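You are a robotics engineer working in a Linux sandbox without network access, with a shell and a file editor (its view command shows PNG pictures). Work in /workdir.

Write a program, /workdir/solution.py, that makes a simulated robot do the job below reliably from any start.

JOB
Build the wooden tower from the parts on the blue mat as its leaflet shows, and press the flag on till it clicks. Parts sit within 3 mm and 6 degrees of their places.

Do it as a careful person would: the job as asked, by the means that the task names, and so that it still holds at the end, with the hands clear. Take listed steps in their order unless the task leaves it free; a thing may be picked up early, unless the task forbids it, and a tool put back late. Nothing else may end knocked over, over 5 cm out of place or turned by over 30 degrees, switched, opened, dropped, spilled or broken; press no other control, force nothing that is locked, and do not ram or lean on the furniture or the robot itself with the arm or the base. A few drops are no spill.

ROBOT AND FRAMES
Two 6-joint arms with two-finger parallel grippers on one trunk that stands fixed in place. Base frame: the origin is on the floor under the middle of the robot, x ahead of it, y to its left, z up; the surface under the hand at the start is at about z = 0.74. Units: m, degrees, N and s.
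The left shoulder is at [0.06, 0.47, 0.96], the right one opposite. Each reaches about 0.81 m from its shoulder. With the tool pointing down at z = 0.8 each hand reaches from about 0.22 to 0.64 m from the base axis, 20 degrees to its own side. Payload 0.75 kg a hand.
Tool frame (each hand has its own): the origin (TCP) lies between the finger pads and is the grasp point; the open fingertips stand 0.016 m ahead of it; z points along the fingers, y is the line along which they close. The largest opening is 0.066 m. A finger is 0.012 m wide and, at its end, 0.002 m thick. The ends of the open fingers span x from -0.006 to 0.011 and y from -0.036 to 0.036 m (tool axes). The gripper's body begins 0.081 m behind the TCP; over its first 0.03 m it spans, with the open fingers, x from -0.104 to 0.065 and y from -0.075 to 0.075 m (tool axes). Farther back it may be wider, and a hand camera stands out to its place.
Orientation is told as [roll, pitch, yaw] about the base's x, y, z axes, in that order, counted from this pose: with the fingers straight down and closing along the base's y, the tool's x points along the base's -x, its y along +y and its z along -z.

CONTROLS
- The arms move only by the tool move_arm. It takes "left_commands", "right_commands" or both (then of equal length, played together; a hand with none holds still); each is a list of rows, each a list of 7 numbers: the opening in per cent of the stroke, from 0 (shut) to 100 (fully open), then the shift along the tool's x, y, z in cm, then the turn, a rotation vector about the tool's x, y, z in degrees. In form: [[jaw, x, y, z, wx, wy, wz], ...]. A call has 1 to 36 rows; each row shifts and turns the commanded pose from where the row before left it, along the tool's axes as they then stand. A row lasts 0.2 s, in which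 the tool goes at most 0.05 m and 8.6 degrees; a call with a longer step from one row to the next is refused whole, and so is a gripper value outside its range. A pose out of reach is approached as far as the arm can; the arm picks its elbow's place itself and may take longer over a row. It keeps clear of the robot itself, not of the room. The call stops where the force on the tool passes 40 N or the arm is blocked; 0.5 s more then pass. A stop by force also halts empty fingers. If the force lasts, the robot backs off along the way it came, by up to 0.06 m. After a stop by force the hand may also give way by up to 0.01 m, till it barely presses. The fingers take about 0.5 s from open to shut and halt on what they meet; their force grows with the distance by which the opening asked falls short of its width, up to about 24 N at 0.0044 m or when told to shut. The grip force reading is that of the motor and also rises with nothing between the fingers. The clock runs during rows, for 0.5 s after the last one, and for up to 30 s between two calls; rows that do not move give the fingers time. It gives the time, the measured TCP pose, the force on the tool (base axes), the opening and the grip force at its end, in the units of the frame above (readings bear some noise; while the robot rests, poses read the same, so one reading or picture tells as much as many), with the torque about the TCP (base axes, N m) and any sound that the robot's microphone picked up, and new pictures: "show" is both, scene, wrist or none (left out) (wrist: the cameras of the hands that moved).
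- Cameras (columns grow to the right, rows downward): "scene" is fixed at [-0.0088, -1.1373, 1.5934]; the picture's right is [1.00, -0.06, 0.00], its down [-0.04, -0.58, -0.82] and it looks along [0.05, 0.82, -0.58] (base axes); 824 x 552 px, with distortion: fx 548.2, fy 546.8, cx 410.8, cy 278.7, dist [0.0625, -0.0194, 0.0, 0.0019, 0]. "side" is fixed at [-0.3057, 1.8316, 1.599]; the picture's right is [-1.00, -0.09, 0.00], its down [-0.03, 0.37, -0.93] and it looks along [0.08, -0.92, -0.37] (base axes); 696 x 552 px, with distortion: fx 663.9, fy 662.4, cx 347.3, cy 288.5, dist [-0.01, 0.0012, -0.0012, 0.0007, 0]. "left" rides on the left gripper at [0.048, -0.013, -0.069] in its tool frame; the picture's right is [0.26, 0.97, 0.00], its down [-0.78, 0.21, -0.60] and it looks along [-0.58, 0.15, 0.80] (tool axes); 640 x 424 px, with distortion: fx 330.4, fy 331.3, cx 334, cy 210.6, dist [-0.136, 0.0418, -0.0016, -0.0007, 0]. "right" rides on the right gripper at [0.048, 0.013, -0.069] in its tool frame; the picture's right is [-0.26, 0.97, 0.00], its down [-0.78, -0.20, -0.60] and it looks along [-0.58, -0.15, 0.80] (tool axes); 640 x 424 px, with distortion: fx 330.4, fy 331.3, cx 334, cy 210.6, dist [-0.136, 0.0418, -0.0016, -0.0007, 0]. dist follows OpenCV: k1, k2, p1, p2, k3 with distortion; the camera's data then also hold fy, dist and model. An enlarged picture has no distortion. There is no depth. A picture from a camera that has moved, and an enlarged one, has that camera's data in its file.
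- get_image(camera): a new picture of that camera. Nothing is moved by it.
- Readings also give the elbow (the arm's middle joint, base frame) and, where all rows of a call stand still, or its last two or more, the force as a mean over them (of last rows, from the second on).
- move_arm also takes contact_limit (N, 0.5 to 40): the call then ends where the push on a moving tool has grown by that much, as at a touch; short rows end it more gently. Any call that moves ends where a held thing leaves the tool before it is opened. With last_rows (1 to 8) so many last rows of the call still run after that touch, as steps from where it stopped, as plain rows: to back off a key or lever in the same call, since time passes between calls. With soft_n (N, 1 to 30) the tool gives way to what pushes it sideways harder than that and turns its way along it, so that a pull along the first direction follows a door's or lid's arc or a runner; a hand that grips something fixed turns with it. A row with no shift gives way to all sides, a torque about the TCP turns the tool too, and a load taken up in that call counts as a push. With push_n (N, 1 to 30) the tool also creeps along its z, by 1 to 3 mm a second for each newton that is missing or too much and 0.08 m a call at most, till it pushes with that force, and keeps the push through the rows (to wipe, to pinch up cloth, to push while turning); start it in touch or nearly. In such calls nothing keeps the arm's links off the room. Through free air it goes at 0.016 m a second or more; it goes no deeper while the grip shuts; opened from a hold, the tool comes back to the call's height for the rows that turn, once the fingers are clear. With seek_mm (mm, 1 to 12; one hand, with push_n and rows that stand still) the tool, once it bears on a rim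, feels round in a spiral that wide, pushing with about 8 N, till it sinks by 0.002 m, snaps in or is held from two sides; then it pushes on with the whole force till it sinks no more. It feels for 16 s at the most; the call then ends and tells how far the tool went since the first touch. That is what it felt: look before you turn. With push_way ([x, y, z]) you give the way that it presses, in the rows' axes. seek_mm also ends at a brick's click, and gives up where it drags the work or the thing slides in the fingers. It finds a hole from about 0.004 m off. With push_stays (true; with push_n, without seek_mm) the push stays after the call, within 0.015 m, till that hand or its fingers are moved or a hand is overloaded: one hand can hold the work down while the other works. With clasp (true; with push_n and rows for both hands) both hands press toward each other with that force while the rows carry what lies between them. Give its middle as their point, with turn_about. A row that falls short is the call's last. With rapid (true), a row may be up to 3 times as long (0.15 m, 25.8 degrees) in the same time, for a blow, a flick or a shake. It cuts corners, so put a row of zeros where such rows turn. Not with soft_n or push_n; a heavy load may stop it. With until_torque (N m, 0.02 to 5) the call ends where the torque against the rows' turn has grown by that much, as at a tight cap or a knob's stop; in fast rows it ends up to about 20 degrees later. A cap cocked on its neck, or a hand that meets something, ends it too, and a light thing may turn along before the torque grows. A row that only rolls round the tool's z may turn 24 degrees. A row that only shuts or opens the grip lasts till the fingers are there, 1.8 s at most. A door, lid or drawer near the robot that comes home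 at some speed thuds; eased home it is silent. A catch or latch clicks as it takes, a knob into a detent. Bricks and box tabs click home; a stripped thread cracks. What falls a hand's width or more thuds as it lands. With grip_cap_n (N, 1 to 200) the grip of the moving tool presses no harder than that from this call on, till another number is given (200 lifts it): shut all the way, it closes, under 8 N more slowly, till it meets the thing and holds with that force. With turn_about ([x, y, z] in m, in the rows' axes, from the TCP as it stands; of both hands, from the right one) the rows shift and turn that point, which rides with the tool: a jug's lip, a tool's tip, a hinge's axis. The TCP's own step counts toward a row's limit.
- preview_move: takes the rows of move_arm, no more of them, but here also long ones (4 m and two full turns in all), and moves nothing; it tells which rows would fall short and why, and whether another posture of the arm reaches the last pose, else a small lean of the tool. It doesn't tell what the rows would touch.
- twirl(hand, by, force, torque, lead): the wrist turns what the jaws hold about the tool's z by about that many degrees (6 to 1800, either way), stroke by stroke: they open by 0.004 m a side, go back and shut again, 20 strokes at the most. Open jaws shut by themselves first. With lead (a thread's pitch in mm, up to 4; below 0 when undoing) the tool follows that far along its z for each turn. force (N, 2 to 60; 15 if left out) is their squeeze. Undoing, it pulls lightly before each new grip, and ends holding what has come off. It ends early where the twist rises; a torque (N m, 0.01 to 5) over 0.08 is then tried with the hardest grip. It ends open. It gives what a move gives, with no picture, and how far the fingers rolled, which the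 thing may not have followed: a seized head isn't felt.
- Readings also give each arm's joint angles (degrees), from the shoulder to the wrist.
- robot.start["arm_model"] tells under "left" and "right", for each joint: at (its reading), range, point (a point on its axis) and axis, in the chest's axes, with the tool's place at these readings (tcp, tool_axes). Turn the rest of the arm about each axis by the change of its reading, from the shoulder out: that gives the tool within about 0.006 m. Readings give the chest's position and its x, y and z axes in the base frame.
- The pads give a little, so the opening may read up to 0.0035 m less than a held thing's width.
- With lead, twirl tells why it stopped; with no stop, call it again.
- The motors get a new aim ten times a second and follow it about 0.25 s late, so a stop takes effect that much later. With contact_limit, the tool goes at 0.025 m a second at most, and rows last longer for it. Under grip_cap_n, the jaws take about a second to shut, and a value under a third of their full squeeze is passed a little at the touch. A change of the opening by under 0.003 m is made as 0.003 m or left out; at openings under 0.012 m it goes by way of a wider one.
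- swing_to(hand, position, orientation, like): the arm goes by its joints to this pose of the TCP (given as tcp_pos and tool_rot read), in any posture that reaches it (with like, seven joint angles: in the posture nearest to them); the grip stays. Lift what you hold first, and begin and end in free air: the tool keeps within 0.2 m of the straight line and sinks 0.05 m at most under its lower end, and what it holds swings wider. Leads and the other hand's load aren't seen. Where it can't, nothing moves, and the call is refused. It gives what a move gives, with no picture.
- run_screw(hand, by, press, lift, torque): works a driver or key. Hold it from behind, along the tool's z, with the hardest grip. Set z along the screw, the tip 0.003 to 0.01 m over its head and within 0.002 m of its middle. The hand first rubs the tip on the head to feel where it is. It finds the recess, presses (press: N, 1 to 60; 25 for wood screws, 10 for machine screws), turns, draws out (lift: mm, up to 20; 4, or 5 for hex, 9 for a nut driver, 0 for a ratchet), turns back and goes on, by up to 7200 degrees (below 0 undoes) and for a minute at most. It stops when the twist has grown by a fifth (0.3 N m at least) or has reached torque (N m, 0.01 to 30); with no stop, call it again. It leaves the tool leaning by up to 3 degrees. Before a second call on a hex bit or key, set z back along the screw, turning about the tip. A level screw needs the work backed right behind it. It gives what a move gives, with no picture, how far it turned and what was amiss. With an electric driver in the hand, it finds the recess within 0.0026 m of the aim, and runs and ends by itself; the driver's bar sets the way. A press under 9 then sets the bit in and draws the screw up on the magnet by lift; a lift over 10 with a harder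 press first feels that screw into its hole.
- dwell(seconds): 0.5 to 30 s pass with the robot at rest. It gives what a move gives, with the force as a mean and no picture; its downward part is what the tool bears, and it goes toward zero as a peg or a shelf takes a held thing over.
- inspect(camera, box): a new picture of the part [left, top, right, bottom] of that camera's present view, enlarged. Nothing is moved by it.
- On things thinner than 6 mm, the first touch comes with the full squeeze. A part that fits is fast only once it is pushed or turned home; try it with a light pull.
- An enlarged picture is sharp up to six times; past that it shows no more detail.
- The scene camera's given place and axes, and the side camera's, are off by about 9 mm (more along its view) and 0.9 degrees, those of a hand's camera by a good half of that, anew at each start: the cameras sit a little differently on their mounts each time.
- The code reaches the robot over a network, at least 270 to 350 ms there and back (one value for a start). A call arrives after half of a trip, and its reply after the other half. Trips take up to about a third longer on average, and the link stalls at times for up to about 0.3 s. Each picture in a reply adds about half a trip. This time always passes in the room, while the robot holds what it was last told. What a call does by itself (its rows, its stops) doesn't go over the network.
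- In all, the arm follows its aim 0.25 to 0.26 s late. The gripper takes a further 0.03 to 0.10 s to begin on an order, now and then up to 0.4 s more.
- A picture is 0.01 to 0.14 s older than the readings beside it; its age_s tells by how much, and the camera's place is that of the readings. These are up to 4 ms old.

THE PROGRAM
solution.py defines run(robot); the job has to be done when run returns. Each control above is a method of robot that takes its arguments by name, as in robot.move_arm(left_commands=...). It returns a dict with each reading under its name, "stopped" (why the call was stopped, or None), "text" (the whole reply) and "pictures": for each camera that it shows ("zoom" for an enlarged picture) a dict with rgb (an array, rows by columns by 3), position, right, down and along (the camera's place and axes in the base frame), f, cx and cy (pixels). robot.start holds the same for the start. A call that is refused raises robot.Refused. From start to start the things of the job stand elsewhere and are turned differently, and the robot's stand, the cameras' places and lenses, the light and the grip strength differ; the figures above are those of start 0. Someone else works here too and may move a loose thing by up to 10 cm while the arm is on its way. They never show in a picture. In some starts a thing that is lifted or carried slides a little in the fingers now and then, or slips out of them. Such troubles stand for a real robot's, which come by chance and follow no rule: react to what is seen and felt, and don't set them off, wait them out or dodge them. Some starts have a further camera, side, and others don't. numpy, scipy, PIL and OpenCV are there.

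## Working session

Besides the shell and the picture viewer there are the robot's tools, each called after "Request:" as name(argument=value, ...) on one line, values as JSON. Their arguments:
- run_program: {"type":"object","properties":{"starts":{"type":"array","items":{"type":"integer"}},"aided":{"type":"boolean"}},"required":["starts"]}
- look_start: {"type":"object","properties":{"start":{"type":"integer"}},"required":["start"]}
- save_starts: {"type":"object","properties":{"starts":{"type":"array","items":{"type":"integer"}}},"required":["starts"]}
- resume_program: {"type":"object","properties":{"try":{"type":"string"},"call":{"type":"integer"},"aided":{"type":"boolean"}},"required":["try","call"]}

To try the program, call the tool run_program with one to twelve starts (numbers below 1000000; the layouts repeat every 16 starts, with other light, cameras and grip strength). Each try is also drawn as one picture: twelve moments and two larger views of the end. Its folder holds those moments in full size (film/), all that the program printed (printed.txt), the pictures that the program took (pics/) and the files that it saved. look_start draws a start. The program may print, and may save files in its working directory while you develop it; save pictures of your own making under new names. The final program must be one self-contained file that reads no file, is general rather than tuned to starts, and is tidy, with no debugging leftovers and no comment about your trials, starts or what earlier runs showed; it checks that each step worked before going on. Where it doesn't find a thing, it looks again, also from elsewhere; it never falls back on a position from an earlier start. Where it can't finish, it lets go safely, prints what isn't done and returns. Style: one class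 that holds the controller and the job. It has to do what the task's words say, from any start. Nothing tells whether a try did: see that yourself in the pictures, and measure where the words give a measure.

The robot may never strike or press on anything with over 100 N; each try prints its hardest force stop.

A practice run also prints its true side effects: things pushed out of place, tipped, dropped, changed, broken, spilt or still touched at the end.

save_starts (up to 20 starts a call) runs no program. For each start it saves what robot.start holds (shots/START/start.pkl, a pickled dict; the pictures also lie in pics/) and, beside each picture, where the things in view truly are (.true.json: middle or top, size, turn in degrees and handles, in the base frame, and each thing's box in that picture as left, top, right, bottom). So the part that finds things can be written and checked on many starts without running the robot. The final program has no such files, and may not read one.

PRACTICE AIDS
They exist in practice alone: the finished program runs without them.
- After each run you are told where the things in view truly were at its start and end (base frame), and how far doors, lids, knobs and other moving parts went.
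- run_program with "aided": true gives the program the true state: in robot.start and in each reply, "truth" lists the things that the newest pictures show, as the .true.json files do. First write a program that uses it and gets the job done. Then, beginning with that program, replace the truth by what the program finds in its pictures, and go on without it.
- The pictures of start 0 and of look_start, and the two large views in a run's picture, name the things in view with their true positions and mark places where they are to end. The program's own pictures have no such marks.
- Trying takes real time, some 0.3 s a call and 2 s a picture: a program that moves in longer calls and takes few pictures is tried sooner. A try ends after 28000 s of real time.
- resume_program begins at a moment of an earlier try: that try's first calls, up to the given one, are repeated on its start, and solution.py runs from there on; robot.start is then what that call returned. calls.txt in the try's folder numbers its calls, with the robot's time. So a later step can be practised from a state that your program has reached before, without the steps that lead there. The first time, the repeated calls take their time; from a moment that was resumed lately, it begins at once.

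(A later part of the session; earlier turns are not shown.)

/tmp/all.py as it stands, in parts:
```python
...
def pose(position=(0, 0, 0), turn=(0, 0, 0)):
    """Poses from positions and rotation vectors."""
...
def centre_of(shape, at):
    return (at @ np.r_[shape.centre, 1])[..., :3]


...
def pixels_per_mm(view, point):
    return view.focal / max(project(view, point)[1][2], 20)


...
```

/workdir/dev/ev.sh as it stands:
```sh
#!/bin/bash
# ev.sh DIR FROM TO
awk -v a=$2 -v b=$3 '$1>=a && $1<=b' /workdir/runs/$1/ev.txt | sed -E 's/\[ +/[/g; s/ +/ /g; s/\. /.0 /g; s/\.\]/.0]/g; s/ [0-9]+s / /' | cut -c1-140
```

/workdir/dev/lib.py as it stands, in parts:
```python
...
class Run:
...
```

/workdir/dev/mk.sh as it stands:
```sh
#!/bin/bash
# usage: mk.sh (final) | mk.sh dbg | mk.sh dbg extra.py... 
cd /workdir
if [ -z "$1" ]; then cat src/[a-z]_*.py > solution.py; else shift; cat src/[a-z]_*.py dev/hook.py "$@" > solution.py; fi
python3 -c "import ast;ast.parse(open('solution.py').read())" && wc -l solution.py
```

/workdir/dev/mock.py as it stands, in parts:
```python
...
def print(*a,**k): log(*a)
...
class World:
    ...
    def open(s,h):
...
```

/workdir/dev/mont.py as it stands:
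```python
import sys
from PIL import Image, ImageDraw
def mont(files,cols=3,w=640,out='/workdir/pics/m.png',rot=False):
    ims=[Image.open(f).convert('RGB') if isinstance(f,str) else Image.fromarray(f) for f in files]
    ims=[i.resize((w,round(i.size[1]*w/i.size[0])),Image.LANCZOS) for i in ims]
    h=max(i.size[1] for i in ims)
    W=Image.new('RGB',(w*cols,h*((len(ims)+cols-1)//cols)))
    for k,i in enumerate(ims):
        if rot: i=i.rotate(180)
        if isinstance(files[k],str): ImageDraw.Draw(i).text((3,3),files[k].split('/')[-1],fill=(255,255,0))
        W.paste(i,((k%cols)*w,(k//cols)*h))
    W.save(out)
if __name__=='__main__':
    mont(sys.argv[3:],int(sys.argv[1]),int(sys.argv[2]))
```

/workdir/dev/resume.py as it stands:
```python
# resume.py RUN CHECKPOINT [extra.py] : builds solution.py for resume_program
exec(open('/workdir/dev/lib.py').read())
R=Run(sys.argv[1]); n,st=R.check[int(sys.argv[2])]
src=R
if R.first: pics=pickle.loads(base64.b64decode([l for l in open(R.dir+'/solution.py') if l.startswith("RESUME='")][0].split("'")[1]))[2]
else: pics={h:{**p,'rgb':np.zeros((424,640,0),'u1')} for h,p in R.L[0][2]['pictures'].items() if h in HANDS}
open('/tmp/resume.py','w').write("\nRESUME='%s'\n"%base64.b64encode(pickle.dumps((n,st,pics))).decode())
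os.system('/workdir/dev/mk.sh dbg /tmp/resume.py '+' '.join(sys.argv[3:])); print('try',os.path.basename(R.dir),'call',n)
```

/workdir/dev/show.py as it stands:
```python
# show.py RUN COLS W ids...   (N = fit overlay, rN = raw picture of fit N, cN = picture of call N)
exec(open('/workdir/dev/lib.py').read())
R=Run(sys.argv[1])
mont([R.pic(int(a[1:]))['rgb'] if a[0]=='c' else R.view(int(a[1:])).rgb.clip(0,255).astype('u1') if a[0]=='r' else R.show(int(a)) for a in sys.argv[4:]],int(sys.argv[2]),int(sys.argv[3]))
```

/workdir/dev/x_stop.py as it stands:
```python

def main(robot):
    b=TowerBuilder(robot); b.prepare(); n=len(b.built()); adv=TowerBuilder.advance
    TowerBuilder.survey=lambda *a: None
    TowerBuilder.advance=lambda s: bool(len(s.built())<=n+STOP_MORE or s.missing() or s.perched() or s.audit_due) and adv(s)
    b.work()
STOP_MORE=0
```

Request:
resume_program(try="032_start111", call=487, aided=true)

```text
start 111: the program ran to its end; ended at 1308 s after 51 calls; force stops 0; side effects: none; picture: runs/034_start111/film.png
truly, at the start (base frame, m): tower base middle [0.549, -0.047, 0.747], turned -86.0 degrees; large tower leg middle [0.596, 0.078, 0.773], turned -86.0 degrees; large tower leg middle [0.656, 0.079, 0.773], turned -2.0 degrees; large tower leg middle [0.477, 0.109, 0.773], turned -82.0 degrees; large tower leg middle [0.613, 0.164, 0.773], turned 177.0 degrees; tower arch middle [0.309, -0.06, 0.762], turned -107.0 degrees; tower arch middle [0.663, -0.101, 0.762], turned 103.0 degrees; tower arch middle [0.388, 0.191, 0.762], turned -53.0 degrees; tower arch middle [0.544, 0.135, 0.762], turned 96.0 degrees; large tower deck middle [0.614, -0.238, 0.746], turned 75.0 degrees; small tower leg middle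 [0.484, 0.223, 0.766], turned -77.0 degrees; small tower leg middle [0.313, 0.126, 0.766], turned -10.0 degrees; small tower leg middle [0.428, -0.118, 0.766], turned 45.0 degrees; small tower leg middle [0.376, -0.069, 0.766], turned 74.0 degrees; small tower deck middle [0.439, -0.219, 0.746], turned -88.0 degrees; wide tower shaft middle [0.4, 0.061, 0.765], turned -75.0 degrees
truly, at the end (base frame, m): tower base middle [0.36, -0.004, 0.747], turned -92.0 degrees; large tower leg middle [0.403, -0.05, 0.781], turned -92.0 degrees; large tower leg middle [0.406, 0.038, 0.781], turned -2.0 degrees; large tower leg middle [0.315, -0.047, 0.781], turned 178.0 degrees; large tower leg middle [0.318, 0.041, 0.781], turned 88.0 degrees; tower arch middle [0.359, -0.064, 0.769], turned 178.0 degrees; tower arch middle [0.42, -0.006, 0.769], turned -93.0 degrees; tower arch middle [0.362, 0.056, 0.769], turned 178.0 degrees; tower arch middle [0.3, -0.002, 0.769], turned -92.0 degrees; large tower deck middle [0.361, -0.005, 0.814], turned 88.0 degrees; small tower leg middle [0.384, -0.03, 0.841], turned -92.0 degrees; small tower leg middle [0.336, -0.029, 0.841], turned 178.0 degrees; small tower leg middle [0.385, 0.018, 0.841], turned -2.0 degrees; small tower leg middle [0.338, 0.02, 0.841], turned 89.0 degrees; small tower deck middle [0.439, -0.219, 0.746], turned -88.0 degrees; wide tower shaft middle [0.45, 0.171, 0.765], turned -170.0 degrees
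Not in the tower: small deck, wide shaft, middle shaft, narrow shaft, cabin, dome, flag
real 143 s, 52 calls
```

```bash
cd /workdir; python3 dev/resume.py 32.105 9 dev/x_stop.py
```

```text
1989 solution.py
try 032_start105 call 210
```

Request:
resume_program(try="032_start105", call=210, aided=true)

```text
start 105: the program ran to its end; ended at 641 s after 41 calls; force stops 0; side effects: none; picture: runs/035_start105/film.png
truly, at the start (base frame, m): tower base middle [0.536, 0.007, 0.747], turned 4.0 degrees; large tower leg middle [0.626, 0.128, 0.773], turned -87.0 degrees; large tower leg middle [0.563, 0.233, 0.773], turned -1.0 degrees; large tower leg middle [0.541, 0.155, 0.773], turned -96.0 degrees; large tower leg middle [0.462, 0.183, 0.773], turned -165.0 degrees; tower arch middle [0.378, 0.176, 0.762], turned 148.0 degrees; tower arch middle [0.561, 0.303, 0.762], turned 146.0 degrees; tower arch middle [0.389, 0.014, 0.762], turned 86.0 degrees; tower arch middle [0.465, 0.263, 0.762], turned -29.0 degrees; large tower deck middle [0.545, -0.162, 0.746], turned 78.0 degrees; small tower leg middle [0.296, 0.156, 0.766], turned -9.0 degrees; small tower leg middle [0.411, -0.046, 0.766], turned 16.0 degrees; small tower leg middle [0.341, -0.049, 0.766], turned 54.0 degrees; small tower leg middle [0.326, -0.271, 0.766], turned 175.0 degrees; small tower deck middle [0.39, -0.175, 0.746], turned -69.0 degrees; wide tower shaft middle [0.294, 0.065, 0.765], turned 138.0 degrees
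truly, at the end (base frame, m): tower base middle [0.363, 0.023, 0.747], turned 2.0 degrees; large tower leg middle [0.626, 0.128, 0.773], turned -87.0 degrees; large tower leg middle [0.406, 0.068, 0.781], turned 2.0 degrees; large tower leg middle [0.541, 0.155, 0.773], turned -96.0 degrees; large tower leg middle [0.318, 0.066, 0.781], turned 91.0 degrees; tower arch middle [0.378, 0.176, 0.762], turned 148.0 degrees; tower arch middle [0.561, 0.303, 0.762], turned 146.0 degrees; tower arch middle [0.389, 0.24, 0.762], turned -40.0 degrees; tower arch middle [0.465, 0.263, 0.762], turned -29.0 degrees; large tower deck middle [0.545, -0.162, 0.746], turned 78.0 degrees; small tower leg middle [0.296, 0.156, 0.766], turned -9.0 degrees; small tower leg middle [0.28, -0.191, 0.766], turned 180.0 degrees; small tower leg middle [0.32, -0.211, 0.766], turned 180.0 degrees; small tower leg middle [0.326, -0.271, 0.766], turned 175.0 degrees; small tower deck middle [0.39, -0.175, 0.746], turned -69.0 degrees; wide tower shaft middle [0.32, 0.229, 0.765], turned 50.0 degrees
Not in the tower: large leg, large leg, arch, arch, arch, arch, large deck, small leg, small leg, small leg, small leg, small deck, wide shaft, middle shaft, narrow shaft, cabin, dome, flag
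real 137 s, 42 calls
```

```bash
cd /workdir; cat runs/032_start110/printed.txt; dev/ev.sh 032_start110 338 560 | grep -v "mv miss\|-> $\|anchor\|review" | cut -c1-120 | head -60; cat src/h_plan.py | sed -n 18,133p
```

```text
TEST DROP arch aside 6 high 6 call 339
Setback: dropped
Setback: there is no way to carry the arch
Setback: the arch is not where it was
Setback: the arch is not where it was
Setback: there is no way to carry the arch
Stopped: there is no way to carry the arch
Not in the tower: arch, large deck, small leg, small leg, small leg, small leg, small deck, wide shaft, middle shaft, narrow shaft, cabin, dome, flag
real 1979 s, 557 calls
338 #132 check_held refit arch sc 0.77 seen 0.70 [0.0 0.2 -0.1 0.7 -0.0 0.1]
338 #133 sight search base sc 0.81 seen 0.33 [0.3 1.5 2.6 0.3 0.1 0.0 ]
338 #134 sight search base sc 0.82 seen 0.20 [0.1 0.2 0.1 -0.0 0.0 0.0 ]
338 -> [424.0 -7.8 750.6] y88.2
341 RAISE RuntimeError('dropped')
341 CHECKPOINT 15 built 7 missing ['arch']
341 find_missing
345 CHECKPOINT 16 built 7 missing []
345 audit
348 #136 examine search base sc 0.78 seen 0.93 [-0.6 -0.7 2.2 -0.1 0.6 0.2]
351 #145 examine search base sc 0.77 seen 0.99 [-0.2 0.5 0.6 -0.2 0.1 0.3]
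351 LEAN lal [0.1 -0.2] ara [0.0 0.0]
351 CHECKPOINT 17 built 7 missing []
351 CHECKPOINT 18 built 7 missing ['arch']
351 find_missing
388 CHECKPOINT 19 built 7 missing []
388 audit
390 #189 examine search base sc 0.78 seen 1.00 [-1.9 -1.1 1.5 -0.1 0.6 0.1]
393 #198 examine search base sc 0.79 seen 1.00 [-0.0 0.7 0.7 -0.2 0.1 0.3]
393 LEAN lal [0.1 -0.2] ara [0.1 0.1]
393 CHECKPOINT 20 built 7 missing []
393 pick left arch at [483.0 301.0] tilt 11
397 #207 check search arch sc 0.33 seen 1.00 [-1.5 -0.0 0.5 0.7 -0.0 -1.4]
397 RAISE RuntimeError('the arch is not where it was')
397 CHECKPOINT 21 built 7 missing ['arch']
397 find_missing
427 CHECKPOINT 22 built 7 missing []
427 audit
429 #221 examine search base sc 0.78 seen 0.99 [-1.7 -1.0 1.6 -0.1 0.7 0.1]
432 #230 examine search base sc 0.77 seen 1.00 [-0.2 1.4 0.9 -0.1 0.1 0.4]
432 LEAN lal [0.1 -0.2] ara [0.1 0.0 ]
432 CHECKPOINT 23 built 7 missing []
432 pick left arch at [475.0 301.0] tilt 11
437 #239 check search arch sc 0.25 seen 1.00 [-3.2 3.6 0.8 -0.6 0.0 -0.7]
437 RAISE RuntimeError('the arch is not where it was')
437 CHECKPOINT 24 built 7 missing ['arch']
437 find_missing
540 CHECKPOINT 25 built 7 missing []
540 audit
543 #341 examine search base sc 0.78 seen 0.99 [-1.4 -1.0 1.8 -0.1 0.7 0.2]
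546 #350 examine search base sc 0.79 seen 1.00 [-0.1 0.8 1.1 -0.1 0.1 0.3]
546 LEAN lal [0.1 -0.1] ara [0.0 0.1]
546 CHECKPOINT 26 built 7 missing []
546 CHECKPOINT 27 built 7 missing ['arch']
546 find_missing
549 CHECKPOINT 28 built 7 missing []
549 audit
552 #365 examine search base sc 0.78 seen 0.99 [-1.3 -0.7 1.6 -0.0 0.7 0.2]
555 #374 examine search base sc 0.77 seen 0.99 [0.1 1.1 0.6 -0.1 0.1 0.3]
555 LEAN lal [0.0 -0.1] ara [-0.1 0.1]
555 CHECKPOINT 29 built 7 missing []
    def outward(self, name, at):
        """The side from which an arch comes to a place on the base, past the leaning legs. Otherwise nil."""
        way = (at - self.base.pose)[..., :3, 3] * [1, 1, 0]
        return unit(way) * (name == "arch") * (np.linalg.norm(way, axis=-1, keepdims=True) < 75)

    def effort(self, room, tools, openings, outward=0):
        """How awkward these tool poses are for either arm; infinite where they are out of reach or blocked."""
        costs, tilt = np.full((2, len(tools)), np.inf), np.arccos(np.clip(-tools[:, 2, 2], -1, 1))
        wrists, hovers = tools[:, :3, 3] - HAND_LENGTH * tools[:, :3, 2], pose(26 * Z + 15 * outward) @ tools
        for cost, arm in zip(costs, self.arms.values()):
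            able = np.flatnonzero((tilt < 65 * DEG) & (np.linalg.norm(wrists - SHOULDER[arm.hand], axis=1) < 605))
            if not len(able):
                continue
            near = tools[able]
            q = self.joints(arm, np.array([near, near @ pose(-STAND_OFF * Z), pose(40 * Z) @ near, hovers[able]]))
            slack = joint_room(q).min(0)
            able, q, slack = (values[slack > 0.5 * DEG] for values in (able, q[0], slack))
            if not len(able):
                continue
            points, ahead = arm_points(arm.hand, q + arm.error, hand_points(openings[able])), tools[able, None, :3, 2]
            depth = np.max([intrusion(room.hard, points - back * ahead) for back in (0, 12, 24, 36)], 0)
            nearness = intrusion(room.soft, points).clip(0, 10) / 5 + intrusion(self.clutter, points).clip(0) / 12
            cost[able] = np.where(depth > 0, np.inf, (tilt[able] / (30 * DEG)) ** 2 + 8 * DEG / slack + nearness)
        return costs

    def stops(self, part, rests, reserved=False):
        """Places on the mat, well clear of all else, for a part in each of these resting poses."""
        span = max(span_of(part.shape, rest) for rest in rests)
        clear = distance_from((height_map(self.bodies(part), 0, 0) > 0) | reserved) - span
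        spots = grid(np.arange(280, 640, 10), np.arange(-450, 451, 10), [TABLE])
        spots = spots[(distance_from(~self.mat)[cells(spots)] > 15) & (clear[cells(spots)] > 10)]
        merit = clear[cells(spots)].clip(0, 25) - abs(spots[:, 0] - 340) / 15 - abs(abs(spots[:, 1]) - 150) / 40
        chosen = []
        for spot in spots[np.argsort(-merit)]:
            if len(chosen) < 12 and all(np.linalg.norm(spot - other) > 45 for other in chosen):
                chosen.append(spot)
        turns = spin(Z, np.arange(0, 360, 20) * DEG)
        return np.array([pose(spot) @ turns @ rest for spot in chosen for rest in rests]).reshape(-1, 4, 4)

    def corridor(self, site):
        """What the base sweeps on its way to a site, and the loose parts that stand in it."""
        way = nudge(self.base.pose, np.outer(np.linspace(0, 1, 5), offset(self.base.pose, site)))
        swept = distance_from(outline(apply(way, square(150, 0)).reshape(-1, 3))) < 12
        return swept, [part for part in self.loose() if swept[cells(apply(part.pose, part.shape.points))].any()]

    def choose_site(self):
        """A place for the tower where both hands reach all seats, with few parts in the way."""
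        yaw = np.round(heading(self.base.pose) / (np.pi / 2)) * np.pi / 2
        sites = pose(grid((355, 370, 385, 400, 415), (-20, 0, 20, 40, 60), [TABLE]), yaw * Z)
        return min(sites, key=lambda site: len(self.corridor(site)[1]) + site[0, 3] / 25 + abs(site[1, 3] - 20) / 40)

    def plan(self, parts, goals, grasps, may_stop=False, yaws=()):
        """The first carry of the easiest way for one of the parts to one of the goals, by way of stops where need be.

        The way has to serve also with the goals turned by any of the yaws. Returns None if there is no way.
        """
        def costs(room, poses, tools):
            return np.reshape([self.effort(room, at @ tools, grasps.openings, self.outward(parts[0].name, at))
                               for at in poses], (-1, 2, len(tools)))

        best, least = None, np.inf
        for with_stops in (False, True)[:1 + may_stop]:
            for part in parts:
                room, sunk = self.room(part, 2), max(0, TABLE - apply(part.pose, part.shape.corners)[:, 2].min())
                start = varied(costs(room, [pose(sunk * Z) @ part.pose], grasps.tools), part.failures)
                if start.min() + with_stops * STOP_EFFORT >= least:
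                    continue
                stops = self.stops(part, onward_rests(part.name, part.pose)) if with_stops else []
                to_go = finish = costs(room, goals, grasps.square_on)
                for yaw in yaws:
                    to_go = finish = np.maximum(finish, costs(room, goals @ spin(Z, yaw), grasps.square_on).min(0))
                pause = costs(room, stops, grasps.square_on)
                for _ in range(2):
                    onward = (pause + to_go.min(0, initial=np.inf)).min((1, 2), keepdims=True) + STOP_EFFORT
                    to_go = np.r_[finish, pause + onward]
                total = start + to_go
                if total.min(initial=np.inf) < least:
                    least, (target, hand, k) = total.min(), np.unravel_index(total.argmin(), total.shape)
                    best = Record(part=part, arm=self.arms[HANDS[hand]], grasp=grasps.tools[k],
                                  square_on=grasps.square_on[k], width=grasps.widths[k], opening=grasps.openings[k],
                                  goal=[*goals, *stops][target], last=target < len(goals))
            if least < STOP_EFFORT + 2:
                break
        return best

    def makeshifts(self, part):
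        """Plans that help on: to let a part tip upright, to lay it on its side, or to fetch it with a twisted grasp."""
        up, grasps = part.pose[2, 2], GRASPS[part.name]
        choices = [tipped(part.shape, [np.eye(4)], [degrees], 4) for degrees in (20, 45, 70) if up < 0.9]
        for rests in [[rest] for rest in RESTS[part.name] if up < -0.9 and abs(rest[2, 2]) < 0.5] + choices:
            yield self.plan([part], self.stops(part, rests), grasps, may_stop=True)
        goals = self.stops(part, onward_rests(part.name, part.pose)[-1:])
        if self.plan([part], goals, grasps) is None:
            for degrees in (8, 16, 24, 32):
                yield self.plan([part], goals, twisted_grasps(part.name, part.pose, degrees))

    def plan_carry(self, parts, goals, yaws=()):
        """Like plan, with a makeshift where there is no proper way. Failing that, the parts are looked for anew."""
        grasps = GRASPS[parts[0].name]
        best = yaws and self.plan(parts, goals, grasps, True, yaws) or self.plan(parts, goals, grasps, True)
        if best:
            return best
        for makeshift in filter(None, itertools.chain(*map(self.makeshifts, parts))):
            makeshift.last = False
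            return makeshift
        for part in parts:
            part.failures += 1
            self.lose(part, part.pose)
        raise (RuntimeError if parts[0].failures < 5 else LookupError)(f"there is no way to carry the {parts[0].name}")

    def handiest(self, arm, goals):
        """The index of the goal at which the held part is most easily put down, or None if all are barred."""
        costs = self.effort(self.room(arm.held, -1), goals @ inv(arm.in_hand), np.full(len(goals), arm.opening + 10),
                            self.outward(arm.held.name, goals))
        costs = varied(costs[HANDS.index(arm.hand)], arm.held.failures)
        return costs.argmin() if np.isfinite(costs).any() else None
```

```bash
cd /workdir; cat > /tmp/t6.py <<'E'
exec(open('/workdir/dev/lib.py').read())
R=Run('32.110'); ims=[]
for k,f in enumerate(R.fits):
    if f.ctx=='identify' and f.i>341 and f.r.score>.6 and f.r.seen>.55: print(k,f.i,SHID[id(f.shape)],'%.2f %.2f'%(f.r.score,f.r.seen),centre_of(f.shape,f.r.pose).round(),'%.0f'%np.degrees(np.arccos(f.r.pose[2,2])),'%.1f px/mm'%pixels_per_mm(f.view,f.r.pose[:3,3]))
print([t for t in R.L[345][2]['truth'] if 'arch' in t['name']][1:2], [ (t['centre'],t['tilt']) for t in R.L[345][2]['truth'] if 'arch' in t['name']])
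E
python3 /tmp/t6.py | cut -c1-400; python3 dev/show.py 32.110 3 420 c344 135 c397
```

```text
135 345 arch 0.72 0.76 [396.  58. 776.] 8 4.2 px/mm
159 361 arch 0.62 0.58 [280. -40. 775.] 1 4.6 px/mm
188 388 arch 0.76 0.57 [482. 299. 762.] 3 4.3 px/mm
220 427 arch 0.79 0.55 [481. 299. 762.] 3 4.3 px/mm
285 494 arch 0.60 1.00 [860.  23. 765.] 1 3.8 px/mm
329 534 arch 0.63 1.00 [864.  68. 758.] 162 3.7 px/mm
330 534 arch 0.63 1.00 [864.  68. 762.] 7 3.5 px/mm
335 540 arch 0.67 1.00 [ 779. -212.  761.] 2 4.3 px/mm
336 540 arch 0.64 1.00 [ 789. -212.  758.] 1 4.2 px/mm
361 549 arch 0.67 1.00 [ 890. -227.  765.] 2 4.3 px/mm
[{'name': 'tower arch', 'centre': [0.359, 0.056, 0.769], 'size': [0.054, 0.012, 0.043], 'yaw': -1.0, 'tilt': 0, 'foot_top_z': [0.748, 0.791]}] [([0.297, -0.003, 0.769], 0), ([0.359, 0.056, 0.769], 0), ([0.437, -0.008, 0.758], 127), ([0.355, -0.064, 0.769], 0)]
```

View /workdir/pics/m.png

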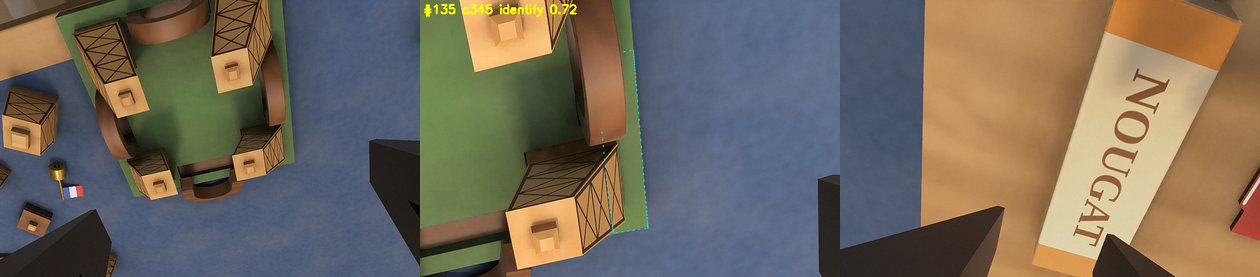

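```bash
cd /workdir; dev/mk.sh; awk 'length>120' solution.py; cp solution.py keep/solution_v9.py; rm -rf keep/src_v9; cp -r src keep/src_v9; (timeout 500 python3 dev/mock.py 0 2 > /tmp/m1 2>&1 & PAR=1 timeout 500 python3 dev/mock.py 2 4 > /tmp/m2 2>&1; wait); tail -5 /tmp/m1 /tmp/m2 | cut -c1-200; python3 -m pyflakes solution.py 2>&1 | head; cmp solution.py keep/solution_v9.py && echo final
```

```text
1878 solution.py
python3.13: No module named pyflakes
final
tail: option used in invalid context -- 5
```

```bash
cd /workdir; for f in /tmp/m1 /tmp/m2; do tail -n 6 $f | cut -c1-200; done; grep -n -i "start [0-9]\|run [0-9]\|trial\|debug\|truth" solution.py | head
```

```text
seed 0 OK picks 23 hits 0 setbacks 1 cpu 58 | 
seed 1 OK picks 25 hits 0 setbacks 1 cpu 59 | 
seed 2 OK picks 27 hits 0 setbacks 0 cpu 91 | 
seed 3 OK picks 24 hits 0 setbacks 1 cpu 52 | 
```

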